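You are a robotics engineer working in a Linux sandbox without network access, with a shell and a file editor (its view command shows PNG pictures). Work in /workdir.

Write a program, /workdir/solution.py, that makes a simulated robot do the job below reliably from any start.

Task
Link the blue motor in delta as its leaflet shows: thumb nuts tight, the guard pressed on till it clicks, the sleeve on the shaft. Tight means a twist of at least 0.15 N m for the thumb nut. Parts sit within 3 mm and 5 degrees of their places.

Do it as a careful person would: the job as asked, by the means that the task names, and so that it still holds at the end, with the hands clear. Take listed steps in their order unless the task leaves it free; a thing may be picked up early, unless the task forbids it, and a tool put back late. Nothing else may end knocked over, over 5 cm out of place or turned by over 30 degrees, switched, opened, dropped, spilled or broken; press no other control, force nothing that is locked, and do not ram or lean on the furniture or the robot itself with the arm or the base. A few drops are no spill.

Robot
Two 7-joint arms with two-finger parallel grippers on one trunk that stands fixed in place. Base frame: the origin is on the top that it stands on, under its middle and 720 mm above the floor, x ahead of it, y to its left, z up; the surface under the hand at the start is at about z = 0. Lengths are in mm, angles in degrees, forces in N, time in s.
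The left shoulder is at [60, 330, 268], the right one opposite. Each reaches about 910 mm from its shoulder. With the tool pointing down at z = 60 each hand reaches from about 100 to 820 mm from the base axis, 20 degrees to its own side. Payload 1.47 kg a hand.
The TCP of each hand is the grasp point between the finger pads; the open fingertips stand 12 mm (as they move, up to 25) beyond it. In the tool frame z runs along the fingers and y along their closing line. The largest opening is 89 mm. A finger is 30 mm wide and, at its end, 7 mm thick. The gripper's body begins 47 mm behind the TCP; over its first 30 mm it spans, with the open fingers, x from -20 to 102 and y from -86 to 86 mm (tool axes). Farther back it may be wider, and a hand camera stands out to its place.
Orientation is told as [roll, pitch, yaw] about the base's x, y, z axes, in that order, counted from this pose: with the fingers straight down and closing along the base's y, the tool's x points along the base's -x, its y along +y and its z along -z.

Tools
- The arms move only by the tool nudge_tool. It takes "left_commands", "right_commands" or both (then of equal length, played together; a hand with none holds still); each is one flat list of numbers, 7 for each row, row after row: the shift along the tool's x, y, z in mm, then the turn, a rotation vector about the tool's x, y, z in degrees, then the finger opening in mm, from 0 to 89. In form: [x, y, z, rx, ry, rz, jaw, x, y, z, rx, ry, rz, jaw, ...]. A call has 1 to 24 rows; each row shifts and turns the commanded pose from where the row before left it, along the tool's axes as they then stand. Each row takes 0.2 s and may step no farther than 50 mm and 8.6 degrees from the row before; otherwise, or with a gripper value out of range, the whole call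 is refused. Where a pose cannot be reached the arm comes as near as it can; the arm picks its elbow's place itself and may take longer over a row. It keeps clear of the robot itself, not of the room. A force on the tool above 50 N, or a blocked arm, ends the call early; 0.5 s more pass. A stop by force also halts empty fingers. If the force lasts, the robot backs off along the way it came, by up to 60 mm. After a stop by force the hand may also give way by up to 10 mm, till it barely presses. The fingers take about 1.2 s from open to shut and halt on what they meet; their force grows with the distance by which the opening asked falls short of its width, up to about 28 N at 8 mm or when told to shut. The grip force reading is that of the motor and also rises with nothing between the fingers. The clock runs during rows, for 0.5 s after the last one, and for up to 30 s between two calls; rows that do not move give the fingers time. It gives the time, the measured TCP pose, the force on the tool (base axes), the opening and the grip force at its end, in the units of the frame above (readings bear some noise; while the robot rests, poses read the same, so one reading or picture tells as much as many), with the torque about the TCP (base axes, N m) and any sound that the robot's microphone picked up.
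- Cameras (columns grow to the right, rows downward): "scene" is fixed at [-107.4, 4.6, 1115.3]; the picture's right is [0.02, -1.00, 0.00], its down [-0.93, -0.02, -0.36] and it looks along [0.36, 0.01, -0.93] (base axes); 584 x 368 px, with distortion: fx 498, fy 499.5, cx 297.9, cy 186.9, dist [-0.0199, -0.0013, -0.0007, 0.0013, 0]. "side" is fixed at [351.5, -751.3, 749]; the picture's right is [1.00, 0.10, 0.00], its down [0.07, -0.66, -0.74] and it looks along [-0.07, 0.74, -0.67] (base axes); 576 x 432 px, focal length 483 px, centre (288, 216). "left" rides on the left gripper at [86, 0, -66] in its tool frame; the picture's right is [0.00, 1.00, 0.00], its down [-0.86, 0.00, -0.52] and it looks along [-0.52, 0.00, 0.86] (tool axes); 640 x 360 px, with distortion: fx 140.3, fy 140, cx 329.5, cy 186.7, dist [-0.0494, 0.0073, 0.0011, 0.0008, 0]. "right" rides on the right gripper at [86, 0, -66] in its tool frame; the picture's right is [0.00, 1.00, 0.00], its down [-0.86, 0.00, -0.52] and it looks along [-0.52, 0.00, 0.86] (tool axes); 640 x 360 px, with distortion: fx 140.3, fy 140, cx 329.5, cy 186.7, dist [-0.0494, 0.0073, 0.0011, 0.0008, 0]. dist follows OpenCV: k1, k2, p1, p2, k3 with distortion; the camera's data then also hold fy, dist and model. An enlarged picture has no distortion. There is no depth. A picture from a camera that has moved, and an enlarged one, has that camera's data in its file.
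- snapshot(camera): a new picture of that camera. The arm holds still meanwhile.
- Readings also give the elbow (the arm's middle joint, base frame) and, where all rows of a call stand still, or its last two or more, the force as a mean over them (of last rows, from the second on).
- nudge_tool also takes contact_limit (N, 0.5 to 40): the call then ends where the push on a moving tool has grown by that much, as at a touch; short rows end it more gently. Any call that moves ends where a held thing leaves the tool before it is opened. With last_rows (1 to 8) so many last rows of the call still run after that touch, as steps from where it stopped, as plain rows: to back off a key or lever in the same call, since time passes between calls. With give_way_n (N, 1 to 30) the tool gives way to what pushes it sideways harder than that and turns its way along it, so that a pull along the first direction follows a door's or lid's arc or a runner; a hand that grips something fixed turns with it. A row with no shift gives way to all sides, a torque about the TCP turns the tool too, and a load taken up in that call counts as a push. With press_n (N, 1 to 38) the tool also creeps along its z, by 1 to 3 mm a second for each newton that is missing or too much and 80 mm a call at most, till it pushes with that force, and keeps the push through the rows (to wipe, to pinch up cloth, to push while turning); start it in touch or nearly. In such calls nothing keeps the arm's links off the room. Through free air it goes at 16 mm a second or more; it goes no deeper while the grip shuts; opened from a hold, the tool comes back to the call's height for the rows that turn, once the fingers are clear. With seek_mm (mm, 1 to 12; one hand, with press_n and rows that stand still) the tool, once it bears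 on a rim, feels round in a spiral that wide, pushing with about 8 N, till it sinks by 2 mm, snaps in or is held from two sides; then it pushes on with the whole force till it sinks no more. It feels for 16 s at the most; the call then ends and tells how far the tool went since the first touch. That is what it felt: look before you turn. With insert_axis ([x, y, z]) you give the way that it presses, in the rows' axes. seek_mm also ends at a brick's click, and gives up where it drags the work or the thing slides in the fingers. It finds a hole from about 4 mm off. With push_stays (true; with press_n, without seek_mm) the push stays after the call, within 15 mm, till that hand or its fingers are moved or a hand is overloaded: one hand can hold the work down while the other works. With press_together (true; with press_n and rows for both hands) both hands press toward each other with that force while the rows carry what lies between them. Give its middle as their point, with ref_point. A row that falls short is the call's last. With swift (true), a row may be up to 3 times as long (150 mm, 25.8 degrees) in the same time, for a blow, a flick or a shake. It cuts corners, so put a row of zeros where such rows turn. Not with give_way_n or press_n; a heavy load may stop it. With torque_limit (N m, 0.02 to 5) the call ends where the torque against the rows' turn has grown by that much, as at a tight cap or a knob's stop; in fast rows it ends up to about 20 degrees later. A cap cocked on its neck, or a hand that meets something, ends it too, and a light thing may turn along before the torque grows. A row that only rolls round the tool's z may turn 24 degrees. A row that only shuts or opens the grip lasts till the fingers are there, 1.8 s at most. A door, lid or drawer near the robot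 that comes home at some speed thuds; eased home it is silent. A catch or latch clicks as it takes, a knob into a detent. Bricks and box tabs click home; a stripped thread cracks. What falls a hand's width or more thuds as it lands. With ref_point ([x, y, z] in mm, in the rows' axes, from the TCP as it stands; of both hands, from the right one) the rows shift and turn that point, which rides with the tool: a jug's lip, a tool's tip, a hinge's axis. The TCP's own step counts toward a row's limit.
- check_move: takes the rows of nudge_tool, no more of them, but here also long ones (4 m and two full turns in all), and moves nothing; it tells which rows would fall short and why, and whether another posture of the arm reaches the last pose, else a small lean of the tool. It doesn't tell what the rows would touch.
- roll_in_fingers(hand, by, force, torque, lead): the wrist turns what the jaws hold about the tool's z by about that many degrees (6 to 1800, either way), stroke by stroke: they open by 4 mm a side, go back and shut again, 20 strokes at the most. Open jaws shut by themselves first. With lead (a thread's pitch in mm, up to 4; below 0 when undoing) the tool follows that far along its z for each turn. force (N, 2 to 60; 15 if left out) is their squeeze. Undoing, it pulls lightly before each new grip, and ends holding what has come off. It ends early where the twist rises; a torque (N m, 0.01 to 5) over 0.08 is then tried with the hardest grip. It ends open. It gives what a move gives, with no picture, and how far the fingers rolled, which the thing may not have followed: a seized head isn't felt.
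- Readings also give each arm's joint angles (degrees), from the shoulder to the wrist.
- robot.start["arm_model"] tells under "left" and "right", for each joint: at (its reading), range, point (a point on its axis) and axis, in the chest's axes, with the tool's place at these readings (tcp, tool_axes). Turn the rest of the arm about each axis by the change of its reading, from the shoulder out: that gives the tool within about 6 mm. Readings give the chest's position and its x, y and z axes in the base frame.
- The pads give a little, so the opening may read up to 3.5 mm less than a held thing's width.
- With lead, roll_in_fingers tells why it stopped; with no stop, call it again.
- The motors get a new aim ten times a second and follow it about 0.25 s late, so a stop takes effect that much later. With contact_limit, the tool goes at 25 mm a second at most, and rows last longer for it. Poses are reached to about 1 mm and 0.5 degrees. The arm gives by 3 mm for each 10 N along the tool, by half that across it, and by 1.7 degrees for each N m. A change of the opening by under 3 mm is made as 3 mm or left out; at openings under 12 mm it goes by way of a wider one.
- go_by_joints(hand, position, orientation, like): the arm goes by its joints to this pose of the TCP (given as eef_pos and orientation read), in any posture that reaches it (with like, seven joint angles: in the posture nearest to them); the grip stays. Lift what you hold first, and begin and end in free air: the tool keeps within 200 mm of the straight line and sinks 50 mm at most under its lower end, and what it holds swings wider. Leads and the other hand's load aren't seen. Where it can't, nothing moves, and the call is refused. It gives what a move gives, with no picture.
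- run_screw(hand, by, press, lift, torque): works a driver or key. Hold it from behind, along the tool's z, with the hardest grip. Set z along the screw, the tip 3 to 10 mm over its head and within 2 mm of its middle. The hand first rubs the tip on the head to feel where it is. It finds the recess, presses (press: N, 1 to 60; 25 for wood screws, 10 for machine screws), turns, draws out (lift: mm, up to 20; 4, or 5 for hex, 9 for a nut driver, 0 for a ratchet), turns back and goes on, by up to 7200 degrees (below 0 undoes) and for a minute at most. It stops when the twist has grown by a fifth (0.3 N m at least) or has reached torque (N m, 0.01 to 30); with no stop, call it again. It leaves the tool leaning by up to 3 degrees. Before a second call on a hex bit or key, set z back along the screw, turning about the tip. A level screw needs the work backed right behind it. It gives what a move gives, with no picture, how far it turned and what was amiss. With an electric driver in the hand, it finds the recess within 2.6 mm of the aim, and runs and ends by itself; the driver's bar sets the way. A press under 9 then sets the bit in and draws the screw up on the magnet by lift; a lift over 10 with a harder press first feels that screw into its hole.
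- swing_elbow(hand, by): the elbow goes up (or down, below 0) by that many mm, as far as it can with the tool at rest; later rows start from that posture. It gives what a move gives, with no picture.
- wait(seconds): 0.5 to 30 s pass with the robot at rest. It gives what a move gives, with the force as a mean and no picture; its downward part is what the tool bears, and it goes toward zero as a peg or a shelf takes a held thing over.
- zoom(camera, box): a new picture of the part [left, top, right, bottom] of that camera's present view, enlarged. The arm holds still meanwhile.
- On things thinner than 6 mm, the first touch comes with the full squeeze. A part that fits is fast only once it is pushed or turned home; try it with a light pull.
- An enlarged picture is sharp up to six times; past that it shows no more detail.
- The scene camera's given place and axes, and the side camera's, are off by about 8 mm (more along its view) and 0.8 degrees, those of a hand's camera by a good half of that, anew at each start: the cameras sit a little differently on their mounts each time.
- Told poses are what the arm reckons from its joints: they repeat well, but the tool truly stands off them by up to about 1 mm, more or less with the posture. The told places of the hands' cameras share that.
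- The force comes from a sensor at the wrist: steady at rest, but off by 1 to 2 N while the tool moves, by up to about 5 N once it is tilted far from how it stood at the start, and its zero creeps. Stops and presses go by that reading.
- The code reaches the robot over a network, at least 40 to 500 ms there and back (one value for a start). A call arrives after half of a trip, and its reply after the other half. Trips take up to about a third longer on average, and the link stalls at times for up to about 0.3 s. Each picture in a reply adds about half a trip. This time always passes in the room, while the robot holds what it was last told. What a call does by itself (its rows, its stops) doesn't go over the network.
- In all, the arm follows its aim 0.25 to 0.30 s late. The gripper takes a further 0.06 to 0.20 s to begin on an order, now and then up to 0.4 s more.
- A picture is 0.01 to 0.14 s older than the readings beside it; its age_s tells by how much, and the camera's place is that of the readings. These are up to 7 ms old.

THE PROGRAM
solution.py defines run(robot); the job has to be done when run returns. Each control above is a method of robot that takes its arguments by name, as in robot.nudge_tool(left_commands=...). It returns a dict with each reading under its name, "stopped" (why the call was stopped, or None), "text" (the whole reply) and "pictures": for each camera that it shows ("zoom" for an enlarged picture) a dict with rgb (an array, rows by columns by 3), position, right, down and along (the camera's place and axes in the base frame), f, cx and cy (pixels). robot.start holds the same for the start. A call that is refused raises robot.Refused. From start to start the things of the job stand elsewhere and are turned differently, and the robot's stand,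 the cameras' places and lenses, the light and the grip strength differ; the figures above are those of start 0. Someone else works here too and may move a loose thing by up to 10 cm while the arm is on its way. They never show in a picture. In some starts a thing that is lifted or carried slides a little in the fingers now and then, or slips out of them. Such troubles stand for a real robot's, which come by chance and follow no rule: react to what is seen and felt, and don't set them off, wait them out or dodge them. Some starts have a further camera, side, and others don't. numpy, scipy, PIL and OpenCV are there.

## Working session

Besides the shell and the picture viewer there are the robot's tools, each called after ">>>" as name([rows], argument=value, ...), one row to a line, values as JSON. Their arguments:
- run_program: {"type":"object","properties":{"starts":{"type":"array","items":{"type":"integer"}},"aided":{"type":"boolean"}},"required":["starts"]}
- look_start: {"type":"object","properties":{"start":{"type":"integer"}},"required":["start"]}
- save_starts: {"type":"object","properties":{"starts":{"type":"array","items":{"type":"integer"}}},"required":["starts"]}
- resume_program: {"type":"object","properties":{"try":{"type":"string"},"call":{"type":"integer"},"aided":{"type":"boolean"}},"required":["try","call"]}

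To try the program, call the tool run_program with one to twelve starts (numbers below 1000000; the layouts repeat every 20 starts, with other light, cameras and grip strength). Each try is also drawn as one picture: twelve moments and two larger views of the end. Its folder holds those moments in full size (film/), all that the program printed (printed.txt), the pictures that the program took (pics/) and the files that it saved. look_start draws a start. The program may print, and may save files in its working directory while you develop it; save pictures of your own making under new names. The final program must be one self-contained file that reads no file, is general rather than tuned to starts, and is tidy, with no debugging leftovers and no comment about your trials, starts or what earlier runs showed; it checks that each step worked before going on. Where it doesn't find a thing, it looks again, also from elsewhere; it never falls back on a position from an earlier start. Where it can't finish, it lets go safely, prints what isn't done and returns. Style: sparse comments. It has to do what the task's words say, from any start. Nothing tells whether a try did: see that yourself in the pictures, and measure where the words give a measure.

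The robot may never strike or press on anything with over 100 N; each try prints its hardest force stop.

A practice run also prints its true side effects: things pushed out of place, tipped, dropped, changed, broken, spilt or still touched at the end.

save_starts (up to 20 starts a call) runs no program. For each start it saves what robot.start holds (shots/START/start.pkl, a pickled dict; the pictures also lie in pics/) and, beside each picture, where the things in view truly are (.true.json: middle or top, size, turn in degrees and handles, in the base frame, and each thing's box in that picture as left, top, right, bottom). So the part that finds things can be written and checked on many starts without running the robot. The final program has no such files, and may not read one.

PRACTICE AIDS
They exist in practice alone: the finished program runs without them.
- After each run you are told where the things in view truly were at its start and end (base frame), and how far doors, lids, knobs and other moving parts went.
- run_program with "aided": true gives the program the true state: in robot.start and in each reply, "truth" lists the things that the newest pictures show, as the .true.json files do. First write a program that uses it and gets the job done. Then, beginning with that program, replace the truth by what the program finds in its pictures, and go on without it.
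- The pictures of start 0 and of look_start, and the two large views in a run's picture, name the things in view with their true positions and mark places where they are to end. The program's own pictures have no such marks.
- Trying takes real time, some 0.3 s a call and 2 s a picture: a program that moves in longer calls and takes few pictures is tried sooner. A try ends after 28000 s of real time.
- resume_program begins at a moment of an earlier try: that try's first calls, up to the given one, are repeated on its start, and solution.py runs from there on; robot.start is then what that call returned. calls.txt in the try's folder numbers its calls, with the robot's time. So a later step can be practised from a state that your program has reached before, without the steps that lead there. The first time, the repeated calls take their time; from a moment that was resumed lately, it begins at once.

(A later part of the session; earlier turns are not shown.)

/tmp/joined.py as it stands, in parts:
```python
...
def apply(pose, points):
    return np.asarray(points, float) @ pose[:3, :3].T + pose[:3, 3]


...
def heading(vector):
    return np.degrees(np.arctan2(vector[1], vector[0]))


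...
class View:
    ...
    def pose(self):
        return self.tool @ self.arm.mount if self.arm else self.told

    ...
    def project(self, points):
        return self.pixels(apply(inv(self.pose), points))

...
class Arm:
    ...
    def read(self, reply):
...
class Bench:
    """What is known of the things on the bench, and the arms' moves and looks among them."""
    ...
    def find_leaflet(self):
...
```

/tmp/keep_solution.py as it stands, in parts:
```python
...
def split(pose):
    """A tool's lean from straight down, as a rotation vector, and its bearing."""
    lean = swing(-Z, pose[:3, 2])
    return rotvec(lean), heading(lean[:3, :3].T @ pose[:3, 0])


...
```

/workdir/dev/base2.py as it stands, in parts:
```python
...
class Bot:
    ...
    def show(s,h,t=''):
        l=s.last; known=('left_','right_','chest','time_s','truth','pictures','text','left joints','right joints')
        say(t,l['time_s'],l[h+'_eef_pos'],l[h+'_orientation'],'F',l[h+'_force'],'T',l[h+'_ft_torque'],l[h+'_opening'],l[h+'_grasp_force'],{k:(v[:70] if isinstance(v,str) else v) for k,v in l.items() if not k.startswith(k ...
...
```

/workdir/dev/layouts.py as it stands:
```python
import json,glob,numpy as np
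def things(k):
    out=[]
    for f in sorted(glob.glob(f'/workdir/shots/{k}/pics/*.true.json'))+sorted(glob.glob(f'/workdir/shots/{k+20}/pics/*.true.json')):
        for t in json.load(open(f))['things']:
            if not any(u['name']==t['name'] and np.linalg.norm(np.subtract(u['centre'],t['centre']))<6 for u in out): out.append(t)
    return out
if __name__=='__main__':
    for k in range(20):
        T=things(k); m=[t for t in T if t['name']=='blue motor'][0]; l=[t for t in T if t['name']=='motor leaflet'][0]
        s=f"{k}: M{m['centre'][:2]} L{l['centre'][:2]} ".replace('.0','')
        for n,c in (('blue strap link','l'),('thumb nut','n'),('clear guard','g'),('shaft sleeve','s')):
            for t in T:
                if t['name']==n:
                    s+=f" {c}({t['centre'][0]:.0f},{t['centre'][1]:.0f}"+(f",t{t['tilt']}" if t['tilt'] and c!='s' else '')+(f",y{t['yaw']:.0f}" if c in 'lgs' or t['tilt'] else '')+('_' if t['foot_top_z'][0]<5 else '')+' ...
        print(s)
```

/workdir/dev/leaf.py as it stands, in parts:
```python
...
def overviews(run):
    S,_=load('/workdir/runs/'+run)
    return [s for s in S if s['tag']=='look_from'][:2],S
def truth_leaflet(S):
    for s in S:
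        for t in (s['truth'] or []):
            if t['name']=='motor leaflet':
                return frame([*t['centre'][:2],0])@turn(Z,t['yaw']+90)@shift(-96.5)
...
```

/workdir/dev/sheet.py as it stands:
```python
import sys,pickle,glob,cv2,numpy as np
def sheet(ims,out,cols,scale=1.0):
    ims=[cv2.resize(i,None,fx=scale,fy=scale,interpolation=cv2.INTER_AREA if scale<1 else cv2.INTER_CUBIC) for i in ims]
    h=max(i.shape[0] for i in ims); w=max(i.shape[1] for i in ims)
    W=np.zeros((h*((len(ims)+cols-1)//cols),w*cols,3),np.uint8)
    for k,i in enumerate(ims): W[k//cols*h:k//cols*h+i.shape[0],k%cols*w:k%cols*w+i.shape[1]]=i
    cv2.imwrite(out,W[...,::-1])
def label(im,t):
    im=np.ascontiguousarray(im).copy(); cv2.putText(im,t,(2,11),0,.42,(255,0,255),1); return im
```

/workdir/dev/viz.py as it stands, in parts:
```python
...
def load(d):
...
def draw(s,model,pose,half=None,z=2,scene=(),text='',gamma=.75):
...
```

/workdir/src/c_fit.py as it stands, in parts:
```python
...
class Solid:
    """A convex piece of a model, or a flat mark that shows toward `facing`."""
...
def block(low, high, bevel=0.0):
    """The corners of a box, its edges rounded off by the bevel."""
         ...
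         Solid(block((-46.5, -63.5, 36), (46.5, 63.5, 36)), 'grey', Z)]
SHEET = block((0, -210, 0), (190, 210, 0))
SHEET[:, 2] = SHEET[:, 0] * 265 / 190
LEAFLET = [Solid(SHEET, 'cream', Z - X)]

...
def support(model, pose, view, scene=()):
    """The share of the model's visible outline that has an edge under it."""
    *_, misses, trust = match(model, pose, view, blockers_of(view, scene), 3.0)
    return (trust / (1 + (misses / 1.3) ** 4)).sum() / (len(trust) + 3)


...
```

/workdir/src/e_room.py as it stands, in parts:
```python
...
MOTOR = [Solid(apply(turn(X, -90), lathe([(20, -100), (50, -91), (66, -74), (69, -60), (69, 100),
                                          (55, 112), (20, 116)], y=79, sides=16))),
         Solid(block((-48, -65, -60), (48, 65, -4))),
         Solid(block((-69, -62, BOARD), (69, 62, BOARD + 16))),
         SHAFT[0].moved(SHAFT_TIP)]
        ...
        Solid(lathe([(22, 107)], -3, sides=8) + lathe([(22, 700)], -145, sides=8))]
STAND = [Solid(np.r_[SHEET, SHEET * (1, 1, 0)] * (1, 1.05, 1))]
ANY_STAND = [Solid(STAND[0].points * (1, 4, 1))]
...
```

```bash
cd /workdir; cat src/g_job.py; cat src/harness.py src/t_quick.py src/t_full.py; cat dev/build.sh
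```

```text
# ---------------------------------------------------------------- the job

STEPS = [(f'link {number + 1}', 'link', shift(0, y, 0)) for number, y in enumerate((-40, 0, 40))] \
    + [(f'thumb nut {number + 1}', 'nut', shift(x, y, 1.6)) for number, (x, y) in enumerate(STUDS)] \
    + [('guard', 'guard', shift(z=-5.8)), ('shaft sleeve', 'sleeve', SHAFT_TIP @ shift(z=-28.3))]
# How far from its seat a part is lined up, and how far from it it goes by a push alone.
OFFER = {'link': 19, 'nut': 17, 'guard': 42, 'sleeve': 38}
PUSHED = {'link': 0, 'nut': 5.4, 'guard': 0, 'sleeve': 0}
# How far short of that a part may stop and count as started.
SLACK = {'link': 2.6, 'nut': 2.6, 'sleeve': 19}
STROKE = 144
TIGHT = 0.25


class Job(Bench):
    def __init__(self, robot):
        super().__init__(robot)
        self.steps = list(STEPS)

    def work(self):
        self.get_ready()
        self.search(collections.Counter(kind for _, kind, _ in STEPS), LOOKOUTS[2:6])
        while self.steps:
            name, kind, seat = self.steps[0]
            if not any(self.attempt(kind, seat) for _ in range(14)):
                raise Unfinished(f'the {name} could not be fitted')
            self.assembly += [solid.moved(seat) for solid in MODELS[kind]]
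            self.steps.pop(0)
            self.wanted = {kind for _, kind, _ in self.steps}

    def attempt(self, kind, seat):
        """One go at fetching such a part and fitting it, or at laying it out better."""
        if not self.search({kind: 1}, LOOKOUTS):
            raise Unfinished(f'no further {kind} was found')
        parts = sorted((part for part in self.parts if part.kind == kind and part.failures < 4),
                       key=lambda part: (part.failures, part.tilt > 5))
        parts = [part for part in parts if part.centre[2] > 150] or parts
        if kind == 'guard' and parts[0].centre[2] < 150:
            self.look_at_plate(self.nearest_arms(parts[0].centre))
        arm = self.fetch(parts, seat)
        if arm is None:
            return False
        for tries in range(3):
            tool = self.line_up(arm, seat)
            if tool is None:
                break
            if self.insert(arm, tool, seat, tries):
                return self.finish_part(arm, seat)
        if arm.opening < 9:
            self.look_for_dropped(arm)
        else:
            self.put_down(arm, seat)
        return False

    def fetch(self, parts, seat):
        """Takes up the handiest of the parts; returns the arm that holds it, or None."""
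        seen_by = seen_from = None
        for rounds in range(4):
            grasp = self.approach(parts, seat)
            if grasp is None:
                for part in parts:
                    part.failures += 1
                return None
            if seen_by is grasp.arm and (gap(seen_from, grasp.hover) < 15 or rounds == 3):
                return grasp.arm if self.pick(grasp) else None
            if not self.recheck(grasp.arm, grasp.part):
                return None
            seen_by, seen_from, parts = grasp.arm, grasp.hover, [grasp.part]
        return None

    def approach(self, parts, seat):
        """Brings a hand over the best grasp that its arm can reach and leave again."""
        refused = []
        for _, grasp in itertools.islice(grasps(self.arms, parts, self.motor @ seat, self.room), 400):
            if any(other.arm is grasp.arm and other.part is grasp.part
                   and norm(rotvec(inv(other.tool) @ grasp.tool)) < 11 for other in refused):
                continue
            grasp.arm.jaw = grasp.hold.opening
            out = shift(z=max(0, 225 - grasp.hover[2, 3])) @ grasp.hover
            if self.go(grasp.arm, grasp.hover, [grasp.tool, grasp.hover, out]):
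                return grasp
            refused.append(grasp)
            if len(refused) > 20:
                break
        return None

    def pick(self, grasp):
        arm, part = grasp.arm, grasp.part
        near = frame(14 * unit((grasp.hover - grasp.tool)[:3, 3])) @ grasp.tool
        if arm.touch(near, step=10) and (arm.touch(grasp.tool) or gap(arm.pose, grasp.tool) < 2):
            arm.ease()
            taken = Grasp(arm, part, grasp.hold, arm.pose)
            arm.grip(0)
            if arm.holds(grasp.hold.width):
                self.parts.remove(part)
                arm.grasp = taken
                arm.leave(shift(z=5) @ arm.aim, grasp.hover)
                if self.sight_held(arm):
                    return True
                self.look_for_dropped(arm)
                return False
            arm.grip(grasp.hold.opening)
        arm.leave(grasp.hover)
        part.failures += 1
        return False

    def look_for_dropped(self, arm):
        arm.grasp, arm.jaw = None, 60
        place = arm.pose[:3, 3] * (1, 1, 0) + 20 * Z
        arm.leave(shift(z=max(20, 230 - arm.aim[2, 3])) @ arm.aim)
        self.notice(arm.zoom(place, 400), place, 220)
        if norm((place - self.motor[:3, 3])[:2]) < 200 and 'guard' in self.wanted:
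            self.look_over_plate(arm)

    def look_over_plate(self, arm):
        arm = self.look_at_plate([arm] + self.arms)
        top = apply(self.motor, (0, 0, 12))
        self.notice(arm.zoom(top, 200), top, 75)

    def put_down(self, arm, seat):
        """Lays the held part on a free spot, turned so that it is easier to fit from there."""
        grasp, room = arm.grasp, self.room()
        ways = releases(grasp)[:2] or [(0, frame(-grasp.part.pose[:3, 3] * (1, 1, 0)) @ grasp.tool)]
        options = []
        for spot, (cost, low), yaw in itertools.product(self.free_spots(arm), ways,
                                                        range(0, 360, 45)):
            over = middle(grasp.kind, low @ grasp.held) * (1, 1, 0)
            tool = frame(spot) @ turn(Z, yaw) @ frame(-over) @ low
            way = [shift(z=1) @ tool, frame(60 * unit(Z - tool[:3, 2])) @ tool]
            cost += room.strain(arm, tool) + room.passage(way, grasp.hold.opening)
            if cost < np.inf:
                options.append((cost, tool, way[1], Part(grasp.kind, resting(
                    grasp.kind, tool @ grasp.held, spot[2]))))
        options = sorted(options, key=lambda option: option[0])[:12]
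        options.sort(key=lambda option: option[0] + next(
            grasps(self.arms, [option[3]], self.motor @ seat, self.room), [20])[0])
        for _, tool, hover, part in options:
            if self.go(arm, hover, [tool]):
                arm.touch(shift(z=10) @ tool, step=10)
                arm.touch(shift(z=-0.5) @ tool, 4, 2)
                arm.ease()
                arm.grip(grasp.hold.opening)
                arm.grasp = None
                arm.leave(hover)
                self.parts.append(part)
                return
            if arm.opening < 9:
                return self.look_for_dropped(arm)
        raise Unfinished(f'there is no place to put the {grasp.kind} down')

    def free_spots(self, arm):
        """A few roomy places within easy reach, on the board or the bench beside it."""
        points = lattice(range(160, 561, 25), range(-480, 481, 25), [25])
        spare = Room(self.fixtures() + self.loose()).clearance(points, 120)
        reach = norm((points - arm.shoulder)[:, :2], axis=1)
        worth = np.minimum(spare, 100 + spare / 6) - np.maximum(0, np.abs(reach - 420) - 100) / 2 \
            - norm(points - arm.pose[:3, 3], axis=1) / 25
        found = []
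        for point in points[np.argsort(-worth)]:
            floors = self.floors(point)
            if len(floors) == 1 and all(norm((point - other)[:2]) > 120 for other in found):
                found.append(np.array([*point[:2], floors[0]]))
                if len(found) == 3:
                    break
        return found

    def line_up(self, arm, seat):
        """Holds the part before its seat, by sight; returns the tool pose that seats it."""
        kind, tool = arm.grasp.kind, None
        for _ in range(4):
            before, place = tool, self.motor @ seat
            for _, tool in seatings(arm.grasp, place @ shift(z=PUSHED[kind]), self.room()):
                offer = frame((OFFER[kind] - PUSHED[kind]) * place[:3, 2]) @ tool
                if self.go(arm, offer, [tool]):
                    break
                if arm.opening < 9:
                    return None
            else:
                return None
            if before is not None and gap(before, tool) < 2:
                return tool
            if not self.sight_held(arm):
                return None
            if kind == 'sleeve':
                self.sight_shaft(arm)
            elif kind != 'guard':
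                self.sight_motor(arm)
        return None

    def sight_shaft(self, arm):
        tip = self.motor @ SHAFT_TIP
        view = arm.zoom(tip[:3, 3], 90)
        pose, share = track(SHAFT, tip, view, 4, (3, 0, 0, 0, 0, 0),
                            scene=[(SLEEVE, arm.pose @ arm.grasp.held)])
        if share > 0.5 and gap(pose, tip) < 5:
            self.motor = frame((pose - tip)[:3, 3]) @ self.motor

    def insert(self, arm, tool, seat, tries):
        """Pushes the lined-up part home, feeling for the way in if it catches."""
        kind, out, offer = arm.grasp.kind, (self.motor @ seat)[:3, 2], arm.aim

        def short():
            return (arm.pose - tool)[:3, 3] @ out

        arm.touch(frame(-2 * out) @ tool, 5, 2.5)
        if kind == 'guard':
            home = short() < 9 and self.snap_on(arm, -out, tries)
        else:
            if short() > SLACK[kind] and arm.opening > 9:
                arm.press(-out, 8, seek_mm=4)
            aside = norm((arm.pose - tool)[:3, 3] - short() * out)
            home = -3.5 < short() < SLACK[kind] and aside < 5
        if home and arm.opening > 9:
            return True
        arm.leave(frame(max(0, (offer - arm.pose)[:3, 3] @ out) * out) @ arm.pose, offer)
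        return False

    def snap_on(self, arm, way, tries):
        for seek in ({}, {'seek_mm': 3})[bool(tries):]:
            arm.press(way, 38, 3, **seek)
            if any(sound in arm.heard for sound in ('snap', 'click')):
                return True
        return False

    def finish_part(self, arm, seat):
        """Lets go of the seated part, tightens it if it is a nut, and checks how it sits."""
        grasp, place = arm.grasp, self.motor @ seat
        centred = norm(grasp.held[:2, 3]) < 2 and angle(grasp.held[:3, 2], -Z) < 3
        turned = self.stroke(arm, 0) if grasp.kind == 'nut' and centred else 0
        arm.ease()
        arm.grip(round(grasp.hold.width + 6.5))
        arm.grasp, done = None, True
        if grasp.kind == 'sleeve':
            return self.push_home(arm, seat)
        if grasp.kind == 'nut':
            axis = (place[:3, 3] + (arm.pose @ grasp.held)[:3, 3]) / 2
            done = self.tighten(arm, np.array([*axis[:2], place[2, 3] + 40]), turned)
        arm.leave(shift(z=25) @ arm.aim)
        arm.jaw = 45
        arm.move(shift(z=25) @ arm.aim)
        scene = [(self.assembly, self.motor)] * (grasp.kind != 'guard')
        view = arm.zoom(middle(grasp.kind, place), 210 if grasp.kind == 'guard' else 90)
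        pose, share = track(grasp.part.model, place, view, 6, scene=scene)
        astray = gap(pose, place) > 3.5 or angle(pose[:3, 2], place[:3, 2]) > 8
        if share > 0.7 and (astray or not done):
            self.parts.append(Part(grasp.kind, pose))
            return False
        if not done:
            self.look_over_plate(arm)
        return done

    def lay_on(self, arm, point, way, back):
        """Sets the shut fingertips against what lies near the point; returns their tool pose there."""
        arm.jaw = 0
        for lean in (15, 5, 25):
            tool = pusher(point, way, lean)
            if self.travel(arm, frame(-back * way) @ tool, [tool], (170, 225, TRAVEL_Z)):
                if not arm.touch(frame(25 * way) @ tool, 3.5):
                    return tool
                break
        raise Unfinished('the motor could not be held')

    def push_home(self, arm, seat):
        """Pushes on the sleeve's end while the other hand backs the motor, which would slide."""
        helper, way = self.arms[0], self.motor[:3, 1]
        arm.leave(shift(z=50) @ arm.aim)
        rear = self.lay_on(helper, apply(self.motor, MOTOR_REAR), -way, 25)
        end = self.lay_on(arm, apply(self.motor @ seat, (0, 0, 32.7)), way, 36)
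        for _ in range(3):
            arm.press(way, 38, 3)
            yielded = (helper.pose - rear)[:3, 3] @ way
            short = (end - arm.pose)[:3, 3] @ way + yielded
            if short < 2:
                break
        for hand, back in ((arm, -way), (helper, way)):
            hand.leave(frame(20 * back) @ hand.pose)
        self.motor = frame(yielded * way) @ self.motor
        place = self.motor @ seat
        arm.jaw = 60
        arm.move(shift(z=45) @ arm.aim, frame(30 * way + 45 * Z) @ arm.aim)
        pose, share = track(SLEEVE, place, arm.zoom(middle('sleeve', place), 90), 8)
        if share < 0.5:
            self.look_for_dropped(arm)
        elif short > 3:
            raise Unfinished('the sleeve does not go home')
        return share > 0.5

    def stroke(self, arm, turned):
        """Turns the gripped nut as far as the wrist goes or till it bites; returns how far."""
        before, degrees = arm.wound, max(24, arm.wound + STROKE)
        sink = degrees / 360 + (0.8 if turned < 400 else 0)
        arm.roll(degrees, 24 if turned < 1650 else 12, sink, torque_limit=0.15)
        return before - arm.wound

    def tighten(self, arm, station, turned):
        """Screws the nut under that point down, regripping, till the twist is high enough."""
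        def upright(rise=0):
            return pointing_down(station + rise * Z, bearing(arm.aim))

        if angle(arm.aim[:3, 2], -Z) > 5 or gap(arm.aim, upright()) > 6:
            arm.leave(frame(35 * unit(Z - arm.aim[:3, 2])) @ arm.aim)
            if not (self.go(arm, upright(30)) and arm.touch(upright())):
                return False
        for _ in range(16):
            arm.move(upright())
            arm.roll(arm.wound - STROKE)
            arm.move(upright())
            idle = arm.twist
            arm.grip(0)
            if not arm.holds(20.5):
                break
            turned += self.stroke(arm, turned)
            station[:2] += 0.7 * (arm.pose[:2, 3] - station[:2])
            peak = abs(arm.twist - idle)
            for _ in range(8 if arm.stopped or peak > 0.08 else 0):
                if peak > TIGHT or arm.wound < -STROKE - 18:
                    break
                arm.roll(6)
                peak = max(peak, abs(arm.twist - idle))
            arm.grip(27)
            if peak > TIGHT or peak > 0.2 and turned > 2300:
                return True
        arm.grip(27)
        return False

    def stand_clear(self):
        for arm in self.arms:
            if arm.grasp and arm.opening > 9:
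                self.put_down(arm, np.eye(4))
        for arm in sorted(self.arms, key=lambda arm: arm.parked):
            if not arm.parked:
                self.park(arm)


def run(robot):
    job = Job(robot)
    for task in (job.work, job.stand_clear):
        try:
            task()
        except (Unfinished, robot.Refused) as reason:
            print(f'Stopped: {reason}')
    if job.steps:
        print('Not done: ' + ', '.join(name for name, _, _ in job.steps))
    else:
        print('Done: the motor is linked in delta, with guard and sleeve on.')


# ======================= development harness =======================
import pickle, time, traceback, zlib
LOGF = open('log.txt', 'w')
np.set_printoptions(precision=2, suppress=True, linewidth=200)
T0 = time.time()
def say(*a): print(*a, file=LOGF, flush=True)
SHOTS = []; POSTURES = []
class Spy:
    def __init__(s, r): s._r = r; s.start = r.start; s.Refused = r.Refused; s.n = 0; s.truth = r.start.get('truth'); s.t = r.start.get('time_s'); s.last = r.start
    def __getattr__(s, name):
        f = getattr(s._r, name)
        def call(**k):
            try: out = f(**k)
            except s._r.Refused as e:
                say('REFUSED', name, str(e)[:200]); raise
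            s.n += 1; s.truth = out.get('truth', s.truth); s.t = out.get('time_s', s.t)
            if name == 'check_move':
                if any('fall short' in q and out[q] for q in out): say(f'  #{s.n} check', out['text'][:260].replace('\n', ' | '))
            elif name in ('zoom', 'snapshot'): s.pic = out
            else:
                s.last = out
                h = 'left' if 'left_commands' in k or k.get('hand') == 'left' else 'right'
                opts = {a: b for a, b in k.items() if not a.endswith('commands') and a != 'insert_axis'}
                extra = {q: (v[:110] if isinstance(v, str) else v) for q, v in out.items() if v is not None and not q.startswith(('left', 'right', 'chest', 'time_s', 'truth', 'pictures', 'text', 'stopped in'))}
                say(f'  #{s.n} t={s.t} {h[0]} n={len(k.get(h+"_commands", []))//7}', out[h+'_eef_pos'], out[h+'_orientation'], 'F', out[h+'_force'], 'Tz', out[h+'_ft_torque'][2], 'o', out[h+'_opening'], 'q', ' '.join(f'{v:.0f}' for v in out[h+'_joint angles']), 'ez', round(out[h+'_elbow'][2]), opts or '', extra or '')
                POSTURES.append((s.n, s.t, h, out['left_joint angles'], out['right_joint angles']))
            return out
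        return call
_zoom = Arm.zoom
TAG = []
JOB = []
def _spy_zoom(self, point, span):
    v = _zoom(self, point, span); p = dict(self.robot.pic['pictures']['zoom'])
    p['jpg'] = cv2.imencode('.jpg', np.asarray(p.pop('rgb'))[..., ::-1], [cv2.IMWRITE_JPEG_QUALITY, 97, cv2.IMWRITE_JPEG_SAMPLING_FACTOR, cv2.IMWRITE_JPEG_SAMPLING_FACTOR_444])[1]
    SHOTS.append(dict(n=self.robot.n, arm=self.name, pic=p, tool=v.tool, mount=self.mount, white=self.white, jaw=self.opening, point=np.array(point), span=span, truth=self.robot.truth, tag=TAG[-1] if TAG else '', motor=JOB[0].motor, done=len(STEPS) - len(JOB[0].steps), held=(self.grasp.kind, self.grasp.held) if self.grasp else None, fits=[]))
    v.shot = SHOTS[-1]
    return v
Arm.zoom = _spy_zoom
def dump(): pickle.dump(SHOTS, open('shots.pkl', 'wb')); pickle.dump(POSTURES, open('postures.pkl', 'wb'))
def P(p): return f'{p[:3,3].round(1)} z{p[:3,2].round(2)} x{heading(p[:3,0]):.1f}'
def spy(cls, name, before=None, after=None):
    f = getattr(cls, name)
    def g(self, *a, **k):
        TAG.append(name)
        if before: say(name, before(self, *a, **k))
        try: r = f(self, *a, **k)
        finally: TAG.pop()
        if after: say(name, '->', after(self, r, *a, **k))
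        return r
    setattr(cls, name, g)
LAST = [0]
_track = track
def track(model, pose, view, *a, **k):
    r = _track(model, pose, view, *a, **k); LAST[0] = round(float(r[1]), 2)
    if hasattr(view, 'shot'): view.shot['fits'].append((next((n for n, m in [*MODELS.items(), ('shaft', SHAFT)] if m is model), 'assembly'), *r))
    return r
def _examined(s, r, kind, view, point, guess=None):
    view.shot['fits'].append((kind, *r))
    return f'#{view.shot["n"]} {kind} {middle(kind, r[0]).round(1)} tilt {angle(r[0][:3,2], Z):.0f} x{heading(r[0][:3,0]):.0f} merit {r[1]:.2f}'
spy(Bench, 'calibrate', None, lambda s, r, arm, place: f'{r} {arm.name} {P(s.motor)} mount {(arm.mount-MOUNT)[:3,3]} white {arm.white}')
spy(Bench, 'find_leaflet', None, lambda s, r: f'{P(s.leaflet[1])} {s.leaflet[0] is STAND}')
spy(Bench, 'look_from', lambda s, l, arms=None: l, lambda s, r, *a: ' '.join(f'{p.kind}{p.centre.round().astype(int).tolist()}' for p in s.parts))
spy(Bench, 'examine', None, _examined)
spy(Bench, 'notice')
spy(Job, 'lay_on', None, lambda s, r, arm, p, way, back: f'touch at {(arm.pose-r)[:3,3]@way:.1f}')
spy(Job, 'push_home', None, lambda s, r, arm, seat: f'{r or "WARN"} {P(s.motor)}')
spy(Bench, 'recheck', None, lambda s, r, *a: r or 'WARN gone')
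spy(Bench, 'sight_motor', None, lambda s, r, arm: f'#{s.robot.n} {r or "WARN"} {P(s.motor)} {LAST[0]}')
spy(Bench, 'sight_held', lambda s, arm: P(arm.grasp.held), lambda s, r, arm: f'#{s.robot.n} {r or "WARN lost"} {P(arm.grasp.held)} {LAST[0]}')
spy(Job, 'sight_shaft', None, lambda s, r, arm: f'#{s.robot.n} {P(s.motor)} {LAST[0]}')
spy(Job, 'attempt', lambda s, kind, seat: f'======== {s.steps[0][0]} t={s.robot.t} real={time.time()-T0:.0f} cpu={time.process_time():.0f}', lambda s, r, *a: r)
spy(Job, 'pick', lambda s, g: f'{g.arm.name} {g.kind} hold {HOLDS[g.kind].index(g.hold)} {P(g.tool)}', lambda s, r, g: r or 'WARN')
spy(Job, 'put_down', lambda s, *a: '', lambda s, r, *a: P(s.parts[-1].pose))
spy(Job, 'look_for_dropped', lambda s, *a: 'WARN')
spy(Job, 'line_up', None, lambda s, r, *a: r is not None and P(r))
spy(Job, 'insert', None, lambda s, r, arm, tool, seat, tries: f'{r or "WARN"} off {(arm.pose-tool)[:3,3]} load {arm.force-arm.rest}')
spy(Job, 'finish_part', None, lambda s, r, arm, seat: f'{r or "WARN"} ' + ' '.join(f'{P(inv(s.motor @ seat) @ f[1])} {f[2]:.2f}' for f in SHOTS[-1]['fits'][-1:]))
spy(Job, 'tighten', None, lambda s, r, *a: r or 'WARN')
_init = Job.__init__
def _spy_init(self, robot): JOB[:] = [self]; _init(self, robot)
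Job.__init__ = _spy_init
_run = run
def run(robot):
    try: _run(Spy(robot))
    except Exception: say(traceback.format_exc()); raise
    finally:
        say(f'END real={time.time()-T0:.0f} cpu={time.process_time():.0f}'); dump()
def _no_tighten(self, arm, station, turned): return True
def _no_stroke(self, arm, turned): return 0
Job.tighten = _no_tighten; Job.stroke = _no_stroke
del STEPS[9]
for _k in range(3, 9): STEPS[_k] = (*STEPS[_k][:2], shift(z=5.4) @ STEPS[_k][2])
PUSHED['nut'] = 0; OFFER['nut'] -= 5.4

#!/bin/bash
# build.sh [test file]: joins the parts; with a test file the harness is added
cd /workdir
cat src/[a-g]_*.py > /tmp/joined.py
if [ -n "$1" ]; then cat /tmp/joined.py src/harness.py src/$1 > solution.py; else cp /tmp/joined.py solution.py; fi
cp /tmp/joined.py dev/sol.py
python3 -m py_compile solution.py
```

View /workdir/start0/pics/000_side.png

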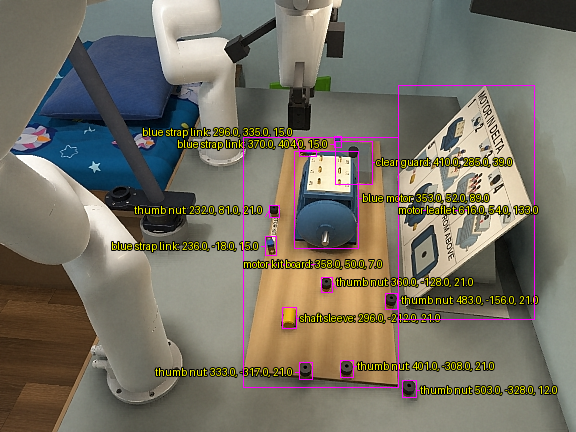

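```bash
cd /workdir; cat dev/leaf.py dev/show.py dev/plan.py; ls runs | tr '\n' ' '; df -h /workdir | tail -1; ls shots | tr '\n' ' '
```

```text
from viz import *
import json
def overviews(run):
    S,_=load('/workdir/runs/'+run)
    return [s for s in S if s['tag']=='look_from'][:2],S
def truth_leaflet(S):
    for s in S:
        for t in (s['truth'] or []):
            if t['name']=='motor leaflet':
                return frame([*t['centre'][:2],0])@turn(Z,t['yaw']+90)@shift(-96.5)
if __name__=='__main__':
    ims=[]
    for run in sys.argv[1:]:
        O,S=overviews(run); T=truth_leaflet(S); print(run,T[:3,3],heading(T[:3,0]))
        for s in O: ims.append(draw(s,LEAFLET,T,z=1,text=run,scene=[(MOTOR,s['motor'])]))
    cv2.imwrite('/workdir/pics/show.png',np.vstack([np.hstack(ims[i:i+2]) for i in range(0,len(ims),2)])[...,::-1])
"""show.py run n1 n2 ... : the zooms of those calls with their fits"""
from viz import *
d='/workdir/runs/'+sys.argv[1]
raw='raw' in sys.argv
want=[int(x) for x in sys.argv[2:] if x.isdigit()]
S=pickle.load(open(d+'/shots.pkl','rb')); ims=[]
for s in S:
    if s['n'] not in want: continue
    s['pic']['rgb']=cv2.imdecode(s['pic']['jpg'],1)[...,::-1].copy()
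    a=FakeArm(s['arm']); a.mount=s['mount']; a.white=s['white']; a.opening=s['jaw']; s['view']=View(s['pic'],a,s['tool'])
    if s['fits'] and not raw:
        k,pose,sc=max(s['fits'],key=lambda f:f[2])
        model=MODELS.get(k) or (SHAFT if k=='shaft' else list(PLATE)+[x.moved(st[2]) for st in STEPS[:s['done']] for x in MODELS[st[1]]])
        ims.append(draw(s,model,pose,z=1,text=f"#{s['n']} {s['tag']} {k} {sc:.2f}"))
    else: ims.append(draw(s,None,None,z=1,text=f"#{s['n']} {s['tag']}"))
H=max(i.shape[0] for i in ims); W=max(i.shape[1] for i in ims); cols=2 if len(ims)<=6 else 3
out=np.zeros((H*((len(ims)+cols-1)//cols),W*cols,3),np.uint8)
for k,i in enumerate(ims): out[k//cols*H:k//cols*H+i.shape[0],k%cols*W:k%cols*W+i.shape[1]]=i
cv2.imwrite('/workdir/pics/show.png',out[...,::-1])
exec(open('/workdir/dev/viz.py').read())
import time
from layouts import things
class PArm(Arm):
    def __init__(s,name): s.parked=False; s.name=name; s.side=1 if name=='left' else -1; s.shoulder=np.array([60,330*s.side,268.]); s.pose=pointing_down((300,200*s.side,280),0)
arms=[PArm('left'),PArm('right')]
def poses(t,M):
    """candidate poses from truth (sign of tilt guessed from the board)"""
    kind=KIND[t['name']]; c=np.array(t['centre']); tilt=t['tilt']; out=[]
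    if kind=='link':
        R0=turn(Z,t['yaw']+90)
        Rs=[R0] if tilt==0 else [turn(Z,t['yaw']+90)@turn(X,s) for s in(90,-90)] if tilt==90 else [R0@turn(a,s*tilt) for s in (1,-1) for a in (X,Y)]
    elif kind=='guard': Rs=[turn(Z,t['yaw']+90)]
    elif kind=='sleeve': Rs=[turn(Z,t['yaw'])@turn(Y,-90)]
    else: Rs=[turn(X,tilt)] if tilt!=90 else [turn(Z,t['yaw'])@turn(Y,s) for s in (90,-90)]
    for R in Rs:
        P=frame(c)@R@frame(-middle(kind,np.eye(4))); low=apply(P,corners(kind))[:,2].min()
        floor=0 if t['foot_top_z'][0]<5 else 9.4
        P=shift(z=floor-low+(.4 if kind=='sleeve' else 0))@P
        out.append(P)
    if kind=='link' and 0<tilt<90:
        out=[max(out,key=lambda P:Room([(GROUND[:1],M,0)]).clearance(apply(P,lattice(np.linspace(-28,28,15),(-7,0,7),[0]))).min())]
    return out
def layout(k):
    T=things(k); m=[t for t in T if t['name']=='blue motor'][0]; l=[t for t in T if t['name']=='motor leaflet'][0]
    M=shift(m['centre'][0],m['centre'][1]+8,PLATE_Z); L=shift(*l['centre'][:2])@turn(Z,l['yaw']+90)@shift(-96.5)
    return M,L,[(KIND[t['name']],poses(t,M),t) for t in T if t['name'] in KIND]
LINKS=[s.moved(shift(0,y,0)) for y in(-40,0,40) for s in LINK]
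NUTS=[s.moved(shift(x,y,1.6)) for x,y in STUDS for s in NUT]

def bench(k,kind,part_list,M,L):
    b=Bench.__new__(Bench); b.motor=M; b.leaflet=(STAND,L,4); b.arms=arms
    b.assembly=list(PLATE)+{'link':LINKS[:4]+LINKS[8:],'nut':LINKS+NUTS[:8]+NUTS[12:],'guard':LINKS+NUTS,'sleeve':LINKS+NUTS+[s.moved(shift(z=-5.8)) for s in GUARD]}[kind]
    order=['link','nut','guard','sleeve']
    b.parts=[q for q in part_list if order.index(q.kind)>=order.index(kind)]
    return b
SEAT={'link':shift(),'nut':shift(20,0,1.6),'guard':shift(z=-5.8),'sleeve':SHAFT_TIP@shift(z=-28.3)}
def describe(cost,g,b,seat):
    room=b.room(g.part); S=seatings(g,seat,room,8); R=releases(g)
    return ' '.join(map(str,(g.arm.name[0],'hold',HOLDS[g.kind].index(g.hold),'cost %.1f'%cost,'z',g.tool[:3,2],'skew %d'%(90-abs(90-angle(g.found[:3,:3]@g.hold.axis,Y))),'room %.0f'%room.clearance(apply(g.tool,hand_points(g.hold.opening))).min(),'str %d'%norm(apply(g.tool,WRIST)-g.arm.shoulder),'seat',[round(float(c),1) for c,_ in S[:1]],'rel',[round(float(c),1) for c,_ in R[:2]])))
if __name__=='__main__':
  for k in ([int(a) for a in sys.argv[1:]] or range(20)):
    M,L,items=layout(k); parts=[Part(kind,P[0]) for kind,P,t in items]
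    for (kind,Ps,t),part in zip(items,parts):
        b=bench(k,kind,parts,M,L); seat=M@SEAT[kind]
        for P in Ps:
            part.put(P); t0=time.time(); G=list(itertools.islice(grasps(arms,[part],seat,b.room),1)); dt=time.time()-t0
            if not G: print(k,kind,t['centre'],t['tilt'],'NONE',round(dt,1)); continue
            if G[0][0]>3: print(k,kind,np.array(t['centre'],int)[:2],t['tilt'],describe(*G[0],b,seat),'%.1fs'%dt,flush=True)
        part.put(Ps[0])
002_start0 003_start0 005_start0 006_start0 007_start0 008_start0 009_start0 010_start0 011_start0 012_start15 012_start7 013_start11 013_start13 013_start14 013_start17 013_start18 013_start2 013_start4 013_start8 014_start9 015_start0 015_start1 015_start19 015_start5 016_start0 016_start1 016_start2 016_start3 017_start0 017_start1 017_start2 017_start3 018_start10 018_start11 018_start13 018_start14 018_start2 018_start3 018_start4 018_start5 018_start6 018_start7 018_start8 018_start9 019_start13 /dev/vda        252G  3.2G   78G   4% /
0 1 10 11 12 13 14 15 16 17 18 19 2 20 21 22 23 24 25 26 27 28 29 3 30 31 32 33 34 35 36 37 38 39 4 5 6 7 8 9 
```

```bash
cd /workdir; cat dev/viz.py; cd dev; python3 leaf.py 018_start4 018_start14 018_start9
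```

```text
import sys,pickle,glob; sys.path.insert(0,'/workdir/dev')
from sheet import *
import sol; from sol import *
np.set_printoptions(precision=2,suppress=True,linewidth=200)
class FakeArm:
    def __init__(s,name): s.name=name; s.mount=MOUNT; s.white=np.ones(3,np.float32); s.opening=89
def load(d):
    S=pickle.load(open(d+'/shots.pkl','rb')); arms={n:FakeArm(n) for n in('left','right')}
    for s in S:
        if 'jpg' in s['pic']:
            s['pic']['rgb']=cv2.imdecode(s['pic']['jpg'],1)[...,::-1].copy()
            a=FakeArm(s['arm']); a.mount=s['mount']; a.white=s['white']
        else: a=arms[s['arm']]
        a.opening=s['jaw']; s['view']=View(s['pic'],a,s['tool'])
    return S,arms
def draw(s,model,pose,half=None,z=2,scene=(),text='',gamma=.75):
    v=s['view']; im=(255*(s['pic']['rgb']/255.)**gamma).astype(np.uint8)
    im=cv2.resize(im,None,fx=z,fy=z,interpolation=cv2.INTER_CUBIC)
    if pose is not None:
        P,n,_,m,t=match(model,pose,v,blockers_of(v,scene),3.)
        for q,mm,tt in zip(v.project(apply(pose,P)),m,t):
            cv2.circle(im,tuple(int(round(x*16)) for x in (q+.5)*z-.5),12,(0,255,0) if tt>.5 and abs(mm)<1.3 else (255,0,0),-1,cv2.LINE_AA,4)
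    if half:
        c=v.project(apply(pose,np.concatenate([x.points for x in model]).mean(0))) if pose is not None else v.project(s['point'])
        im=cv2.getRectSubPix(im,(2*half*z,2*half*z),tuple(float(int(x*z))+.5 for x in c))
    return label(im,text)
def calib(S,arms,verbose=False):
    plates={}
    for n,a in arms.items():
        T=frame(S[0]['point']); sights=[]
        for s in S:
            if s['tag']!='cal' or s['arm']!=n: continue
            P,su=track(sol.PLATE,T,s['view'],30)
            if su>.6: sights.append((s['view'],P)); T=frame(P[:3,3])
            else: print('miss',su)
        a.mount,plates[n],e=adjust_mount(sights,a.mount)
        if verbose: print(n,(a.mount-MOUNT)[:3,3],rotvec(inv(MOUNT)@a.mount),plates[n][:3,3],rotvec(plates[n])[2].round(2),round(e,3),[round(float(support(sol.PLATE,plates[n],v)),2) for v,_ in sights],end=' ')
        cols=np.concatenate([v.sample(v.project(apply(plates[n],[[(x,y,0) for x in(-8,0,8) for y in range(-50,51,5)]])))[0] for v,_ in sights])
        a.cream=np.median(cols,0)
        if verbose: print(a.cream)
    return plates
KIND={'thumb nut':'nut','blue strap link':'link','clear guard':'guard','shaft sleeve':'sleeve'}
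def datasets():
    for d,(pl,m) in pickle.load(open('/workdir/dev/cal.pkl','rb')).items():
        S,arms=load(d)
        for n,a in arms.items():
            a.mount=m[n][0]; w=m[n][1]/(1,.9,.76); a.white=(w/w.mean()).astype(np.float32)
        yield d,S,arms,pl
def old(run,arms):
    S=[]
    for k,e in enumerate(pickle.load(open(f'/workdir/runs/{run}_start0/log.pkl','rb'))):
        cam,p,st=e[:3]
        if cam not in arms: continue
        tool=frame(st[cam+'_eef_pos'],Rotation.from_euler('xyz',st[cam+'_orientation'],degrees=True).as_matrix()@np.diag([-1,1,-1]))
        arms[cam].opening=st[cam+'_opening']
        S.append(dict(n=k,arm=cam,pic=p,tool=tool,jaw=st[cam+'_opening'],view=View(p,arms[cam],tool),tag=e[3] if len(e)>3 else 'cal',point=np.array([353,60,155.4]),truth=e[4] if len(e)>4 else None))
    return S
def start0():
    arms={n:FakeArm(n) for n in('left','right')}
    pl=calib(old('006',arms),arms)
    for a in arms.values(): w=a.cream/(1,.9,.76); a.white=(w/w.mean()).astype(np.float32)
    return arms,pl
018_start4 [431.5   0.    0. ] 0.0
018_start14 [ 527.56 -228.37    0.  ] 2.0
018_start9 [431.5 -50.    0. ] 0.0
```

View /workdir/pics/show.png

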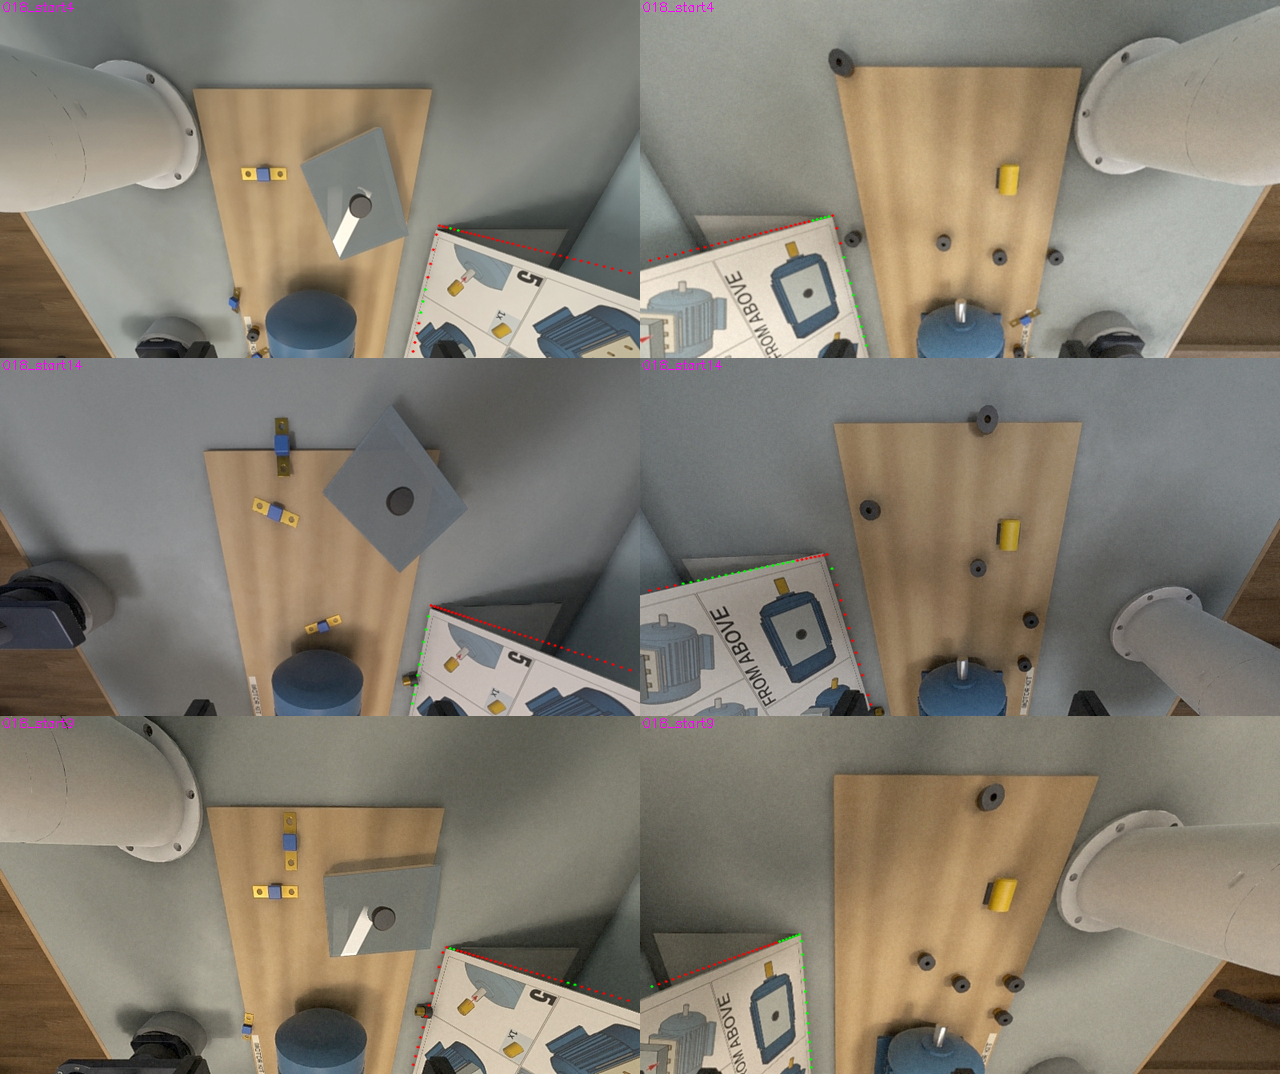

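```bash
cd /workdir/dev; cat > leaf3.py <<'EOF'
from viz import *
from leaf import *
import json
for k in (0,4,14):
    T=json.load(open(glob.glob(f'/workdir/shots/{k}/pics/*scene.true.json')[0]))
    T=T if isinstance(T,list) else T.get('things',T)
    print([t for t in T if t['name']=='motor leaflet'])
ims=[]
for run in ['018_start4','018_start14','018_start7']:
    O,S=overviews(run); T=truth_leaflet(S)
    for s in O:
        im=draw(s,None,None,z=1,text=run); v=s['view']; print(v.pose[:3,3])
        for dx,c in ((190,(255,0,0)),(135,(0,255,0)),(100,(0,0,255))):
            for y in (-210,210):
                for t in np.linspace(0,1,60):
                    p=apply(T,(dx*t,y,265*t)); l=apply(inv(v.pose),p)
                    if l[2]>20: cv2.circle(im,tuple(int(x) for x in v.project(p)),1,c,-1)
        ims.append(im)
cv2.imwrite('/workdir/pics/show.png',np.vstack([np.hstack(ims[i:i+2]) for i in range(0,len(ims),2)])[...,::-1])
EOF
python3 leaf3.py
```

```text
[{'name': 'motor leaflet', 'centre': [616.0, 54.0, 133.0], 'size': [420.0, 193.0, 265.0], 'yaw': -92.0, 'tilt': 0, 'foot_top_z': [0.0, 265.0], 'box': [181, -7, 363, 105]}]
[{'name': 'motor leaflet', 'centre': [528.0, 0.0, 133.0], 'size': [420.0, 193.0, 265.0], 'yaw': -90.0, 'tilt': 0, 'foot_top_z': [0.0, 265.0], 'box': [168, 4, 349, 103]}]
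[]
[269.57 329.44 347.13]
[ 252.86 -314.81  354.43]
[359.39 131.23 348.23]
[ 357.12 -509.95  357.81]
[305.55 426.75 339.51]
[ 306.36 -213.45  359.46]
```

View /workdir/pics/show.png

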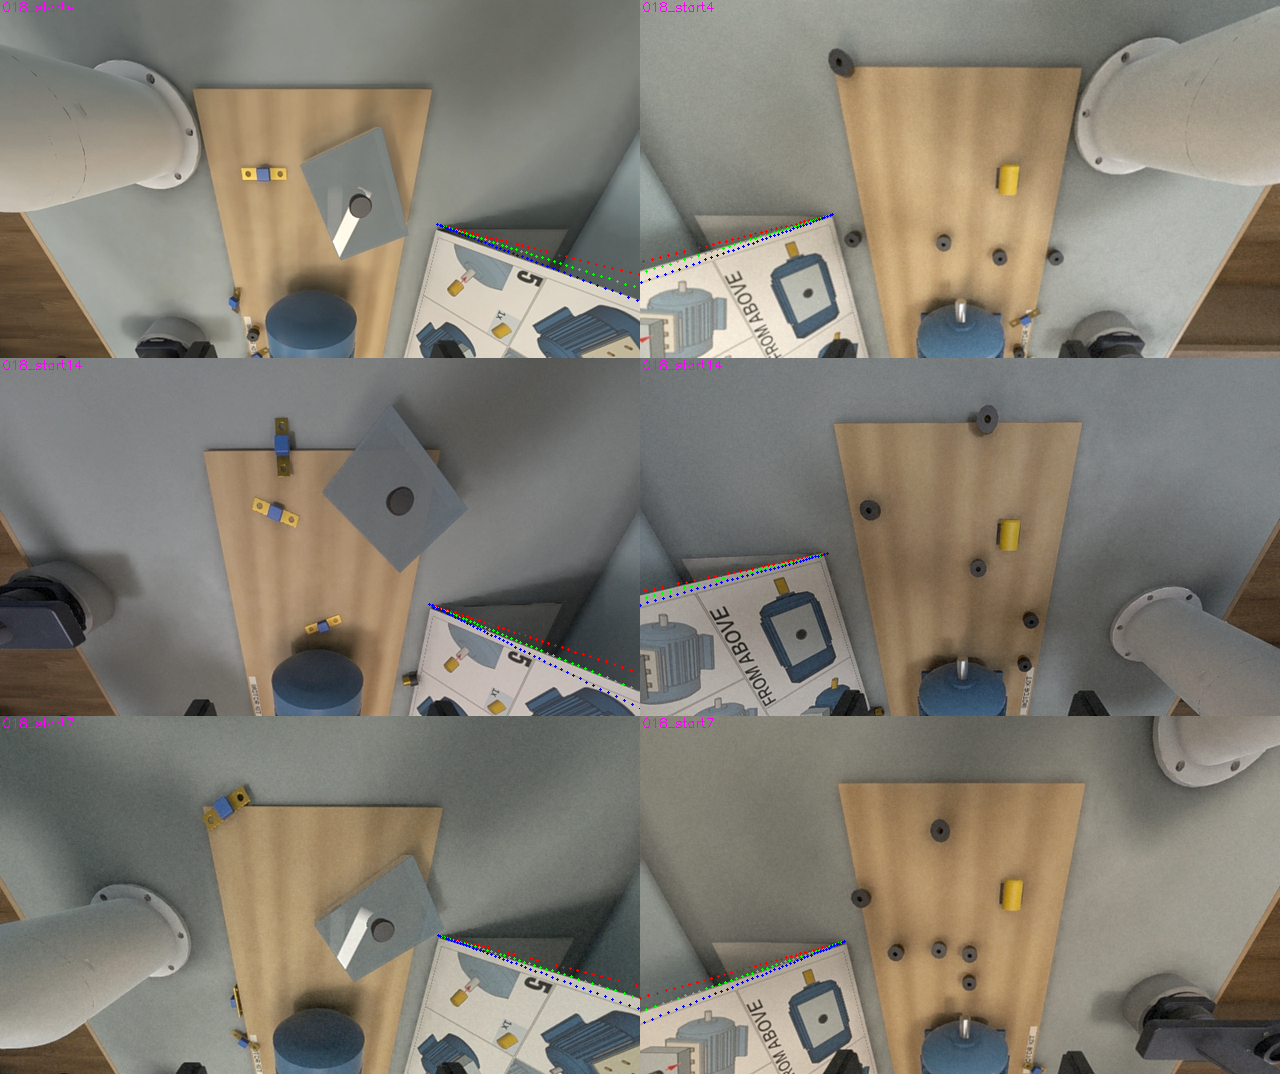

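```bash
cd /workdir; python3 - <<'EOF'
import re
p='src/c_fit.py'; s=open(p).read()
s=s.replace("""SHEET = block((0, -210, 0), (190, 210, 0))
SHEET[:, 2] = SHEET[:, 0] * 265 / 190
LEAFLET = [Solid(SHEET, 'cream', Z - X)]""","""SHEET = np.array([(x, y, z) for x, z in ((0, 0), (134, 265)) for y in (-210, 210)], float)
LEAFLET = [Solid(SHEET, 'cream', Z - 2 * X)]""")
open(p,'w').write(s)
p='src/e_room.py'; s=open(p).read()
s=s.replace("STAND = [Solid(np.r_[SHEET, SHEET * (1, 1, 0)] * (1, 1.05, 1))]","STAND = [Solid(np.r_[SHEET, SHEET * (1.45, 1, 0)] * (1, 1.03, 1))]")
open(p,'w').write(s)
EOF
dev/build.sh t_quick.py; cd dev; cat > leaf4.py <<'EOF'
from viz import *
from leaf import *
import time
for d in sorted(glob.glob('/workdir/runs/01[3-8]_*')):
    run=d.split('/')[-1]
    try: O,S=overviews(run)
    except Exception as e: continue
    if len(O)<2: continue
    T=truth_leaflet(S)
    if T is None: continue
    b=Bench.__new__(Bench); b.motor=O[1]['motor']; out=[]
    for n in (1,2):
        b.leaflet=(ANY_STAND,np.eye(4),0); b.overviews=[s['view'] for s in O[:n]]; t=time.time(); b.find_leaflet(); E=inv(T)@b.leaflet[1]
        out.append(f"{b.leaflet[0] is STAND} {E[:2,3].round(1)} {heading(E[:3,0]):.1f} sup {[round(float(support(LEAFLET,b.leaflet[1],v,[(MOTOR,b.motor)])),2) for v in b.overviews]}")
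    print(run,' | '.join(out),round(time.time()-t,1),flush=True)
EOF
python3 leaf4.py
```

```text
015_start0 True [-0.3 -1.5] 1.5 sup [0.8] | True [ 0.6 -2.1] 0.3 sup [0.87, 0.71] 0.3
015_start1 True [2.8 2.9] 3.3 sup [0.79] | True [-1.3  1.4] -0.1 sup [0.68, 0.91] 0.3
015_start19 True [-0.3  0.1] 3.9 sup [0.77] | True [-3.5 -3.1] 0.8 sup [0.75, 0.63] 0.3
015_start5 True [8.6 5.8] 5.2 sup [0.77] | True [2.1 2.9] 0.1 sup [0.56, 0.93] 0.3
018_start10 True [  21.7 -110. ] 7.0 sup [0.74] | True [4.2 1.9] -0.5 sup [0.5, 0.81] 0.3
018_start11 True [  11.6 -110.5] 6.8 sup [0.72] | True [-1.5 -1. ] 0.0 sup [0.59, 0.79] 0.3
018_start13 True [-2.2  3.4] -0.8 sup [0.54] | True [1.1 0.1] 0.3 sup [0.61, 0.47] 0.3
018_start14 True [  11.4 -111.6] 5.4 sup [0.72] | True [ 3.1 -2.7] 0.8 sup [0.72, 0.93] 0.3
018_start2 True [  18.6 -103.8] 8.2 sup [0.69] | True [ 7.  -0.1] -2.9 sup [0.36, 0.81] 0.3
018_start3 True [12.1  1.9] 4.8 sup [0.84] | True [1.  1.3] -0.0 sup [0.58, 0.93] 0.3
018_start4 True [-11.9  -3.5] -1.5 sup [0.85] | True [-9.  -4.4] -1.6 sup [0.84, 0.66] 0.3
018_start5 True [5.4 7.8] 4.3 sup [0.78] | True [ 2.3 -0.5] -0.4 sup [0.51, 0.92] 0.3
018_start6 True [  -4.8 -109.5] 4.6 sup [0.71] | True [-0.5 -4.8] 0.3 sup [0.68, 0.47] 0.3
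018_start7 True [  -2.6 -205.1] -0.4 sup [0.56] | True [-1.7 -0.5] -0.7 sup [0.7, 0.81] 0.3
018_start8 True [-3.7  1.4] 1.4 sup [0.77] | True [-1.6  0.3] 0.5 sup [0.82, 0.66] 0.3
018_start9 True [  13.1 -108.1] 5.8 sup [0.8] | True [ 2.2 -1.3] -0.5 sup [0.59, 0.59] 0.3
```

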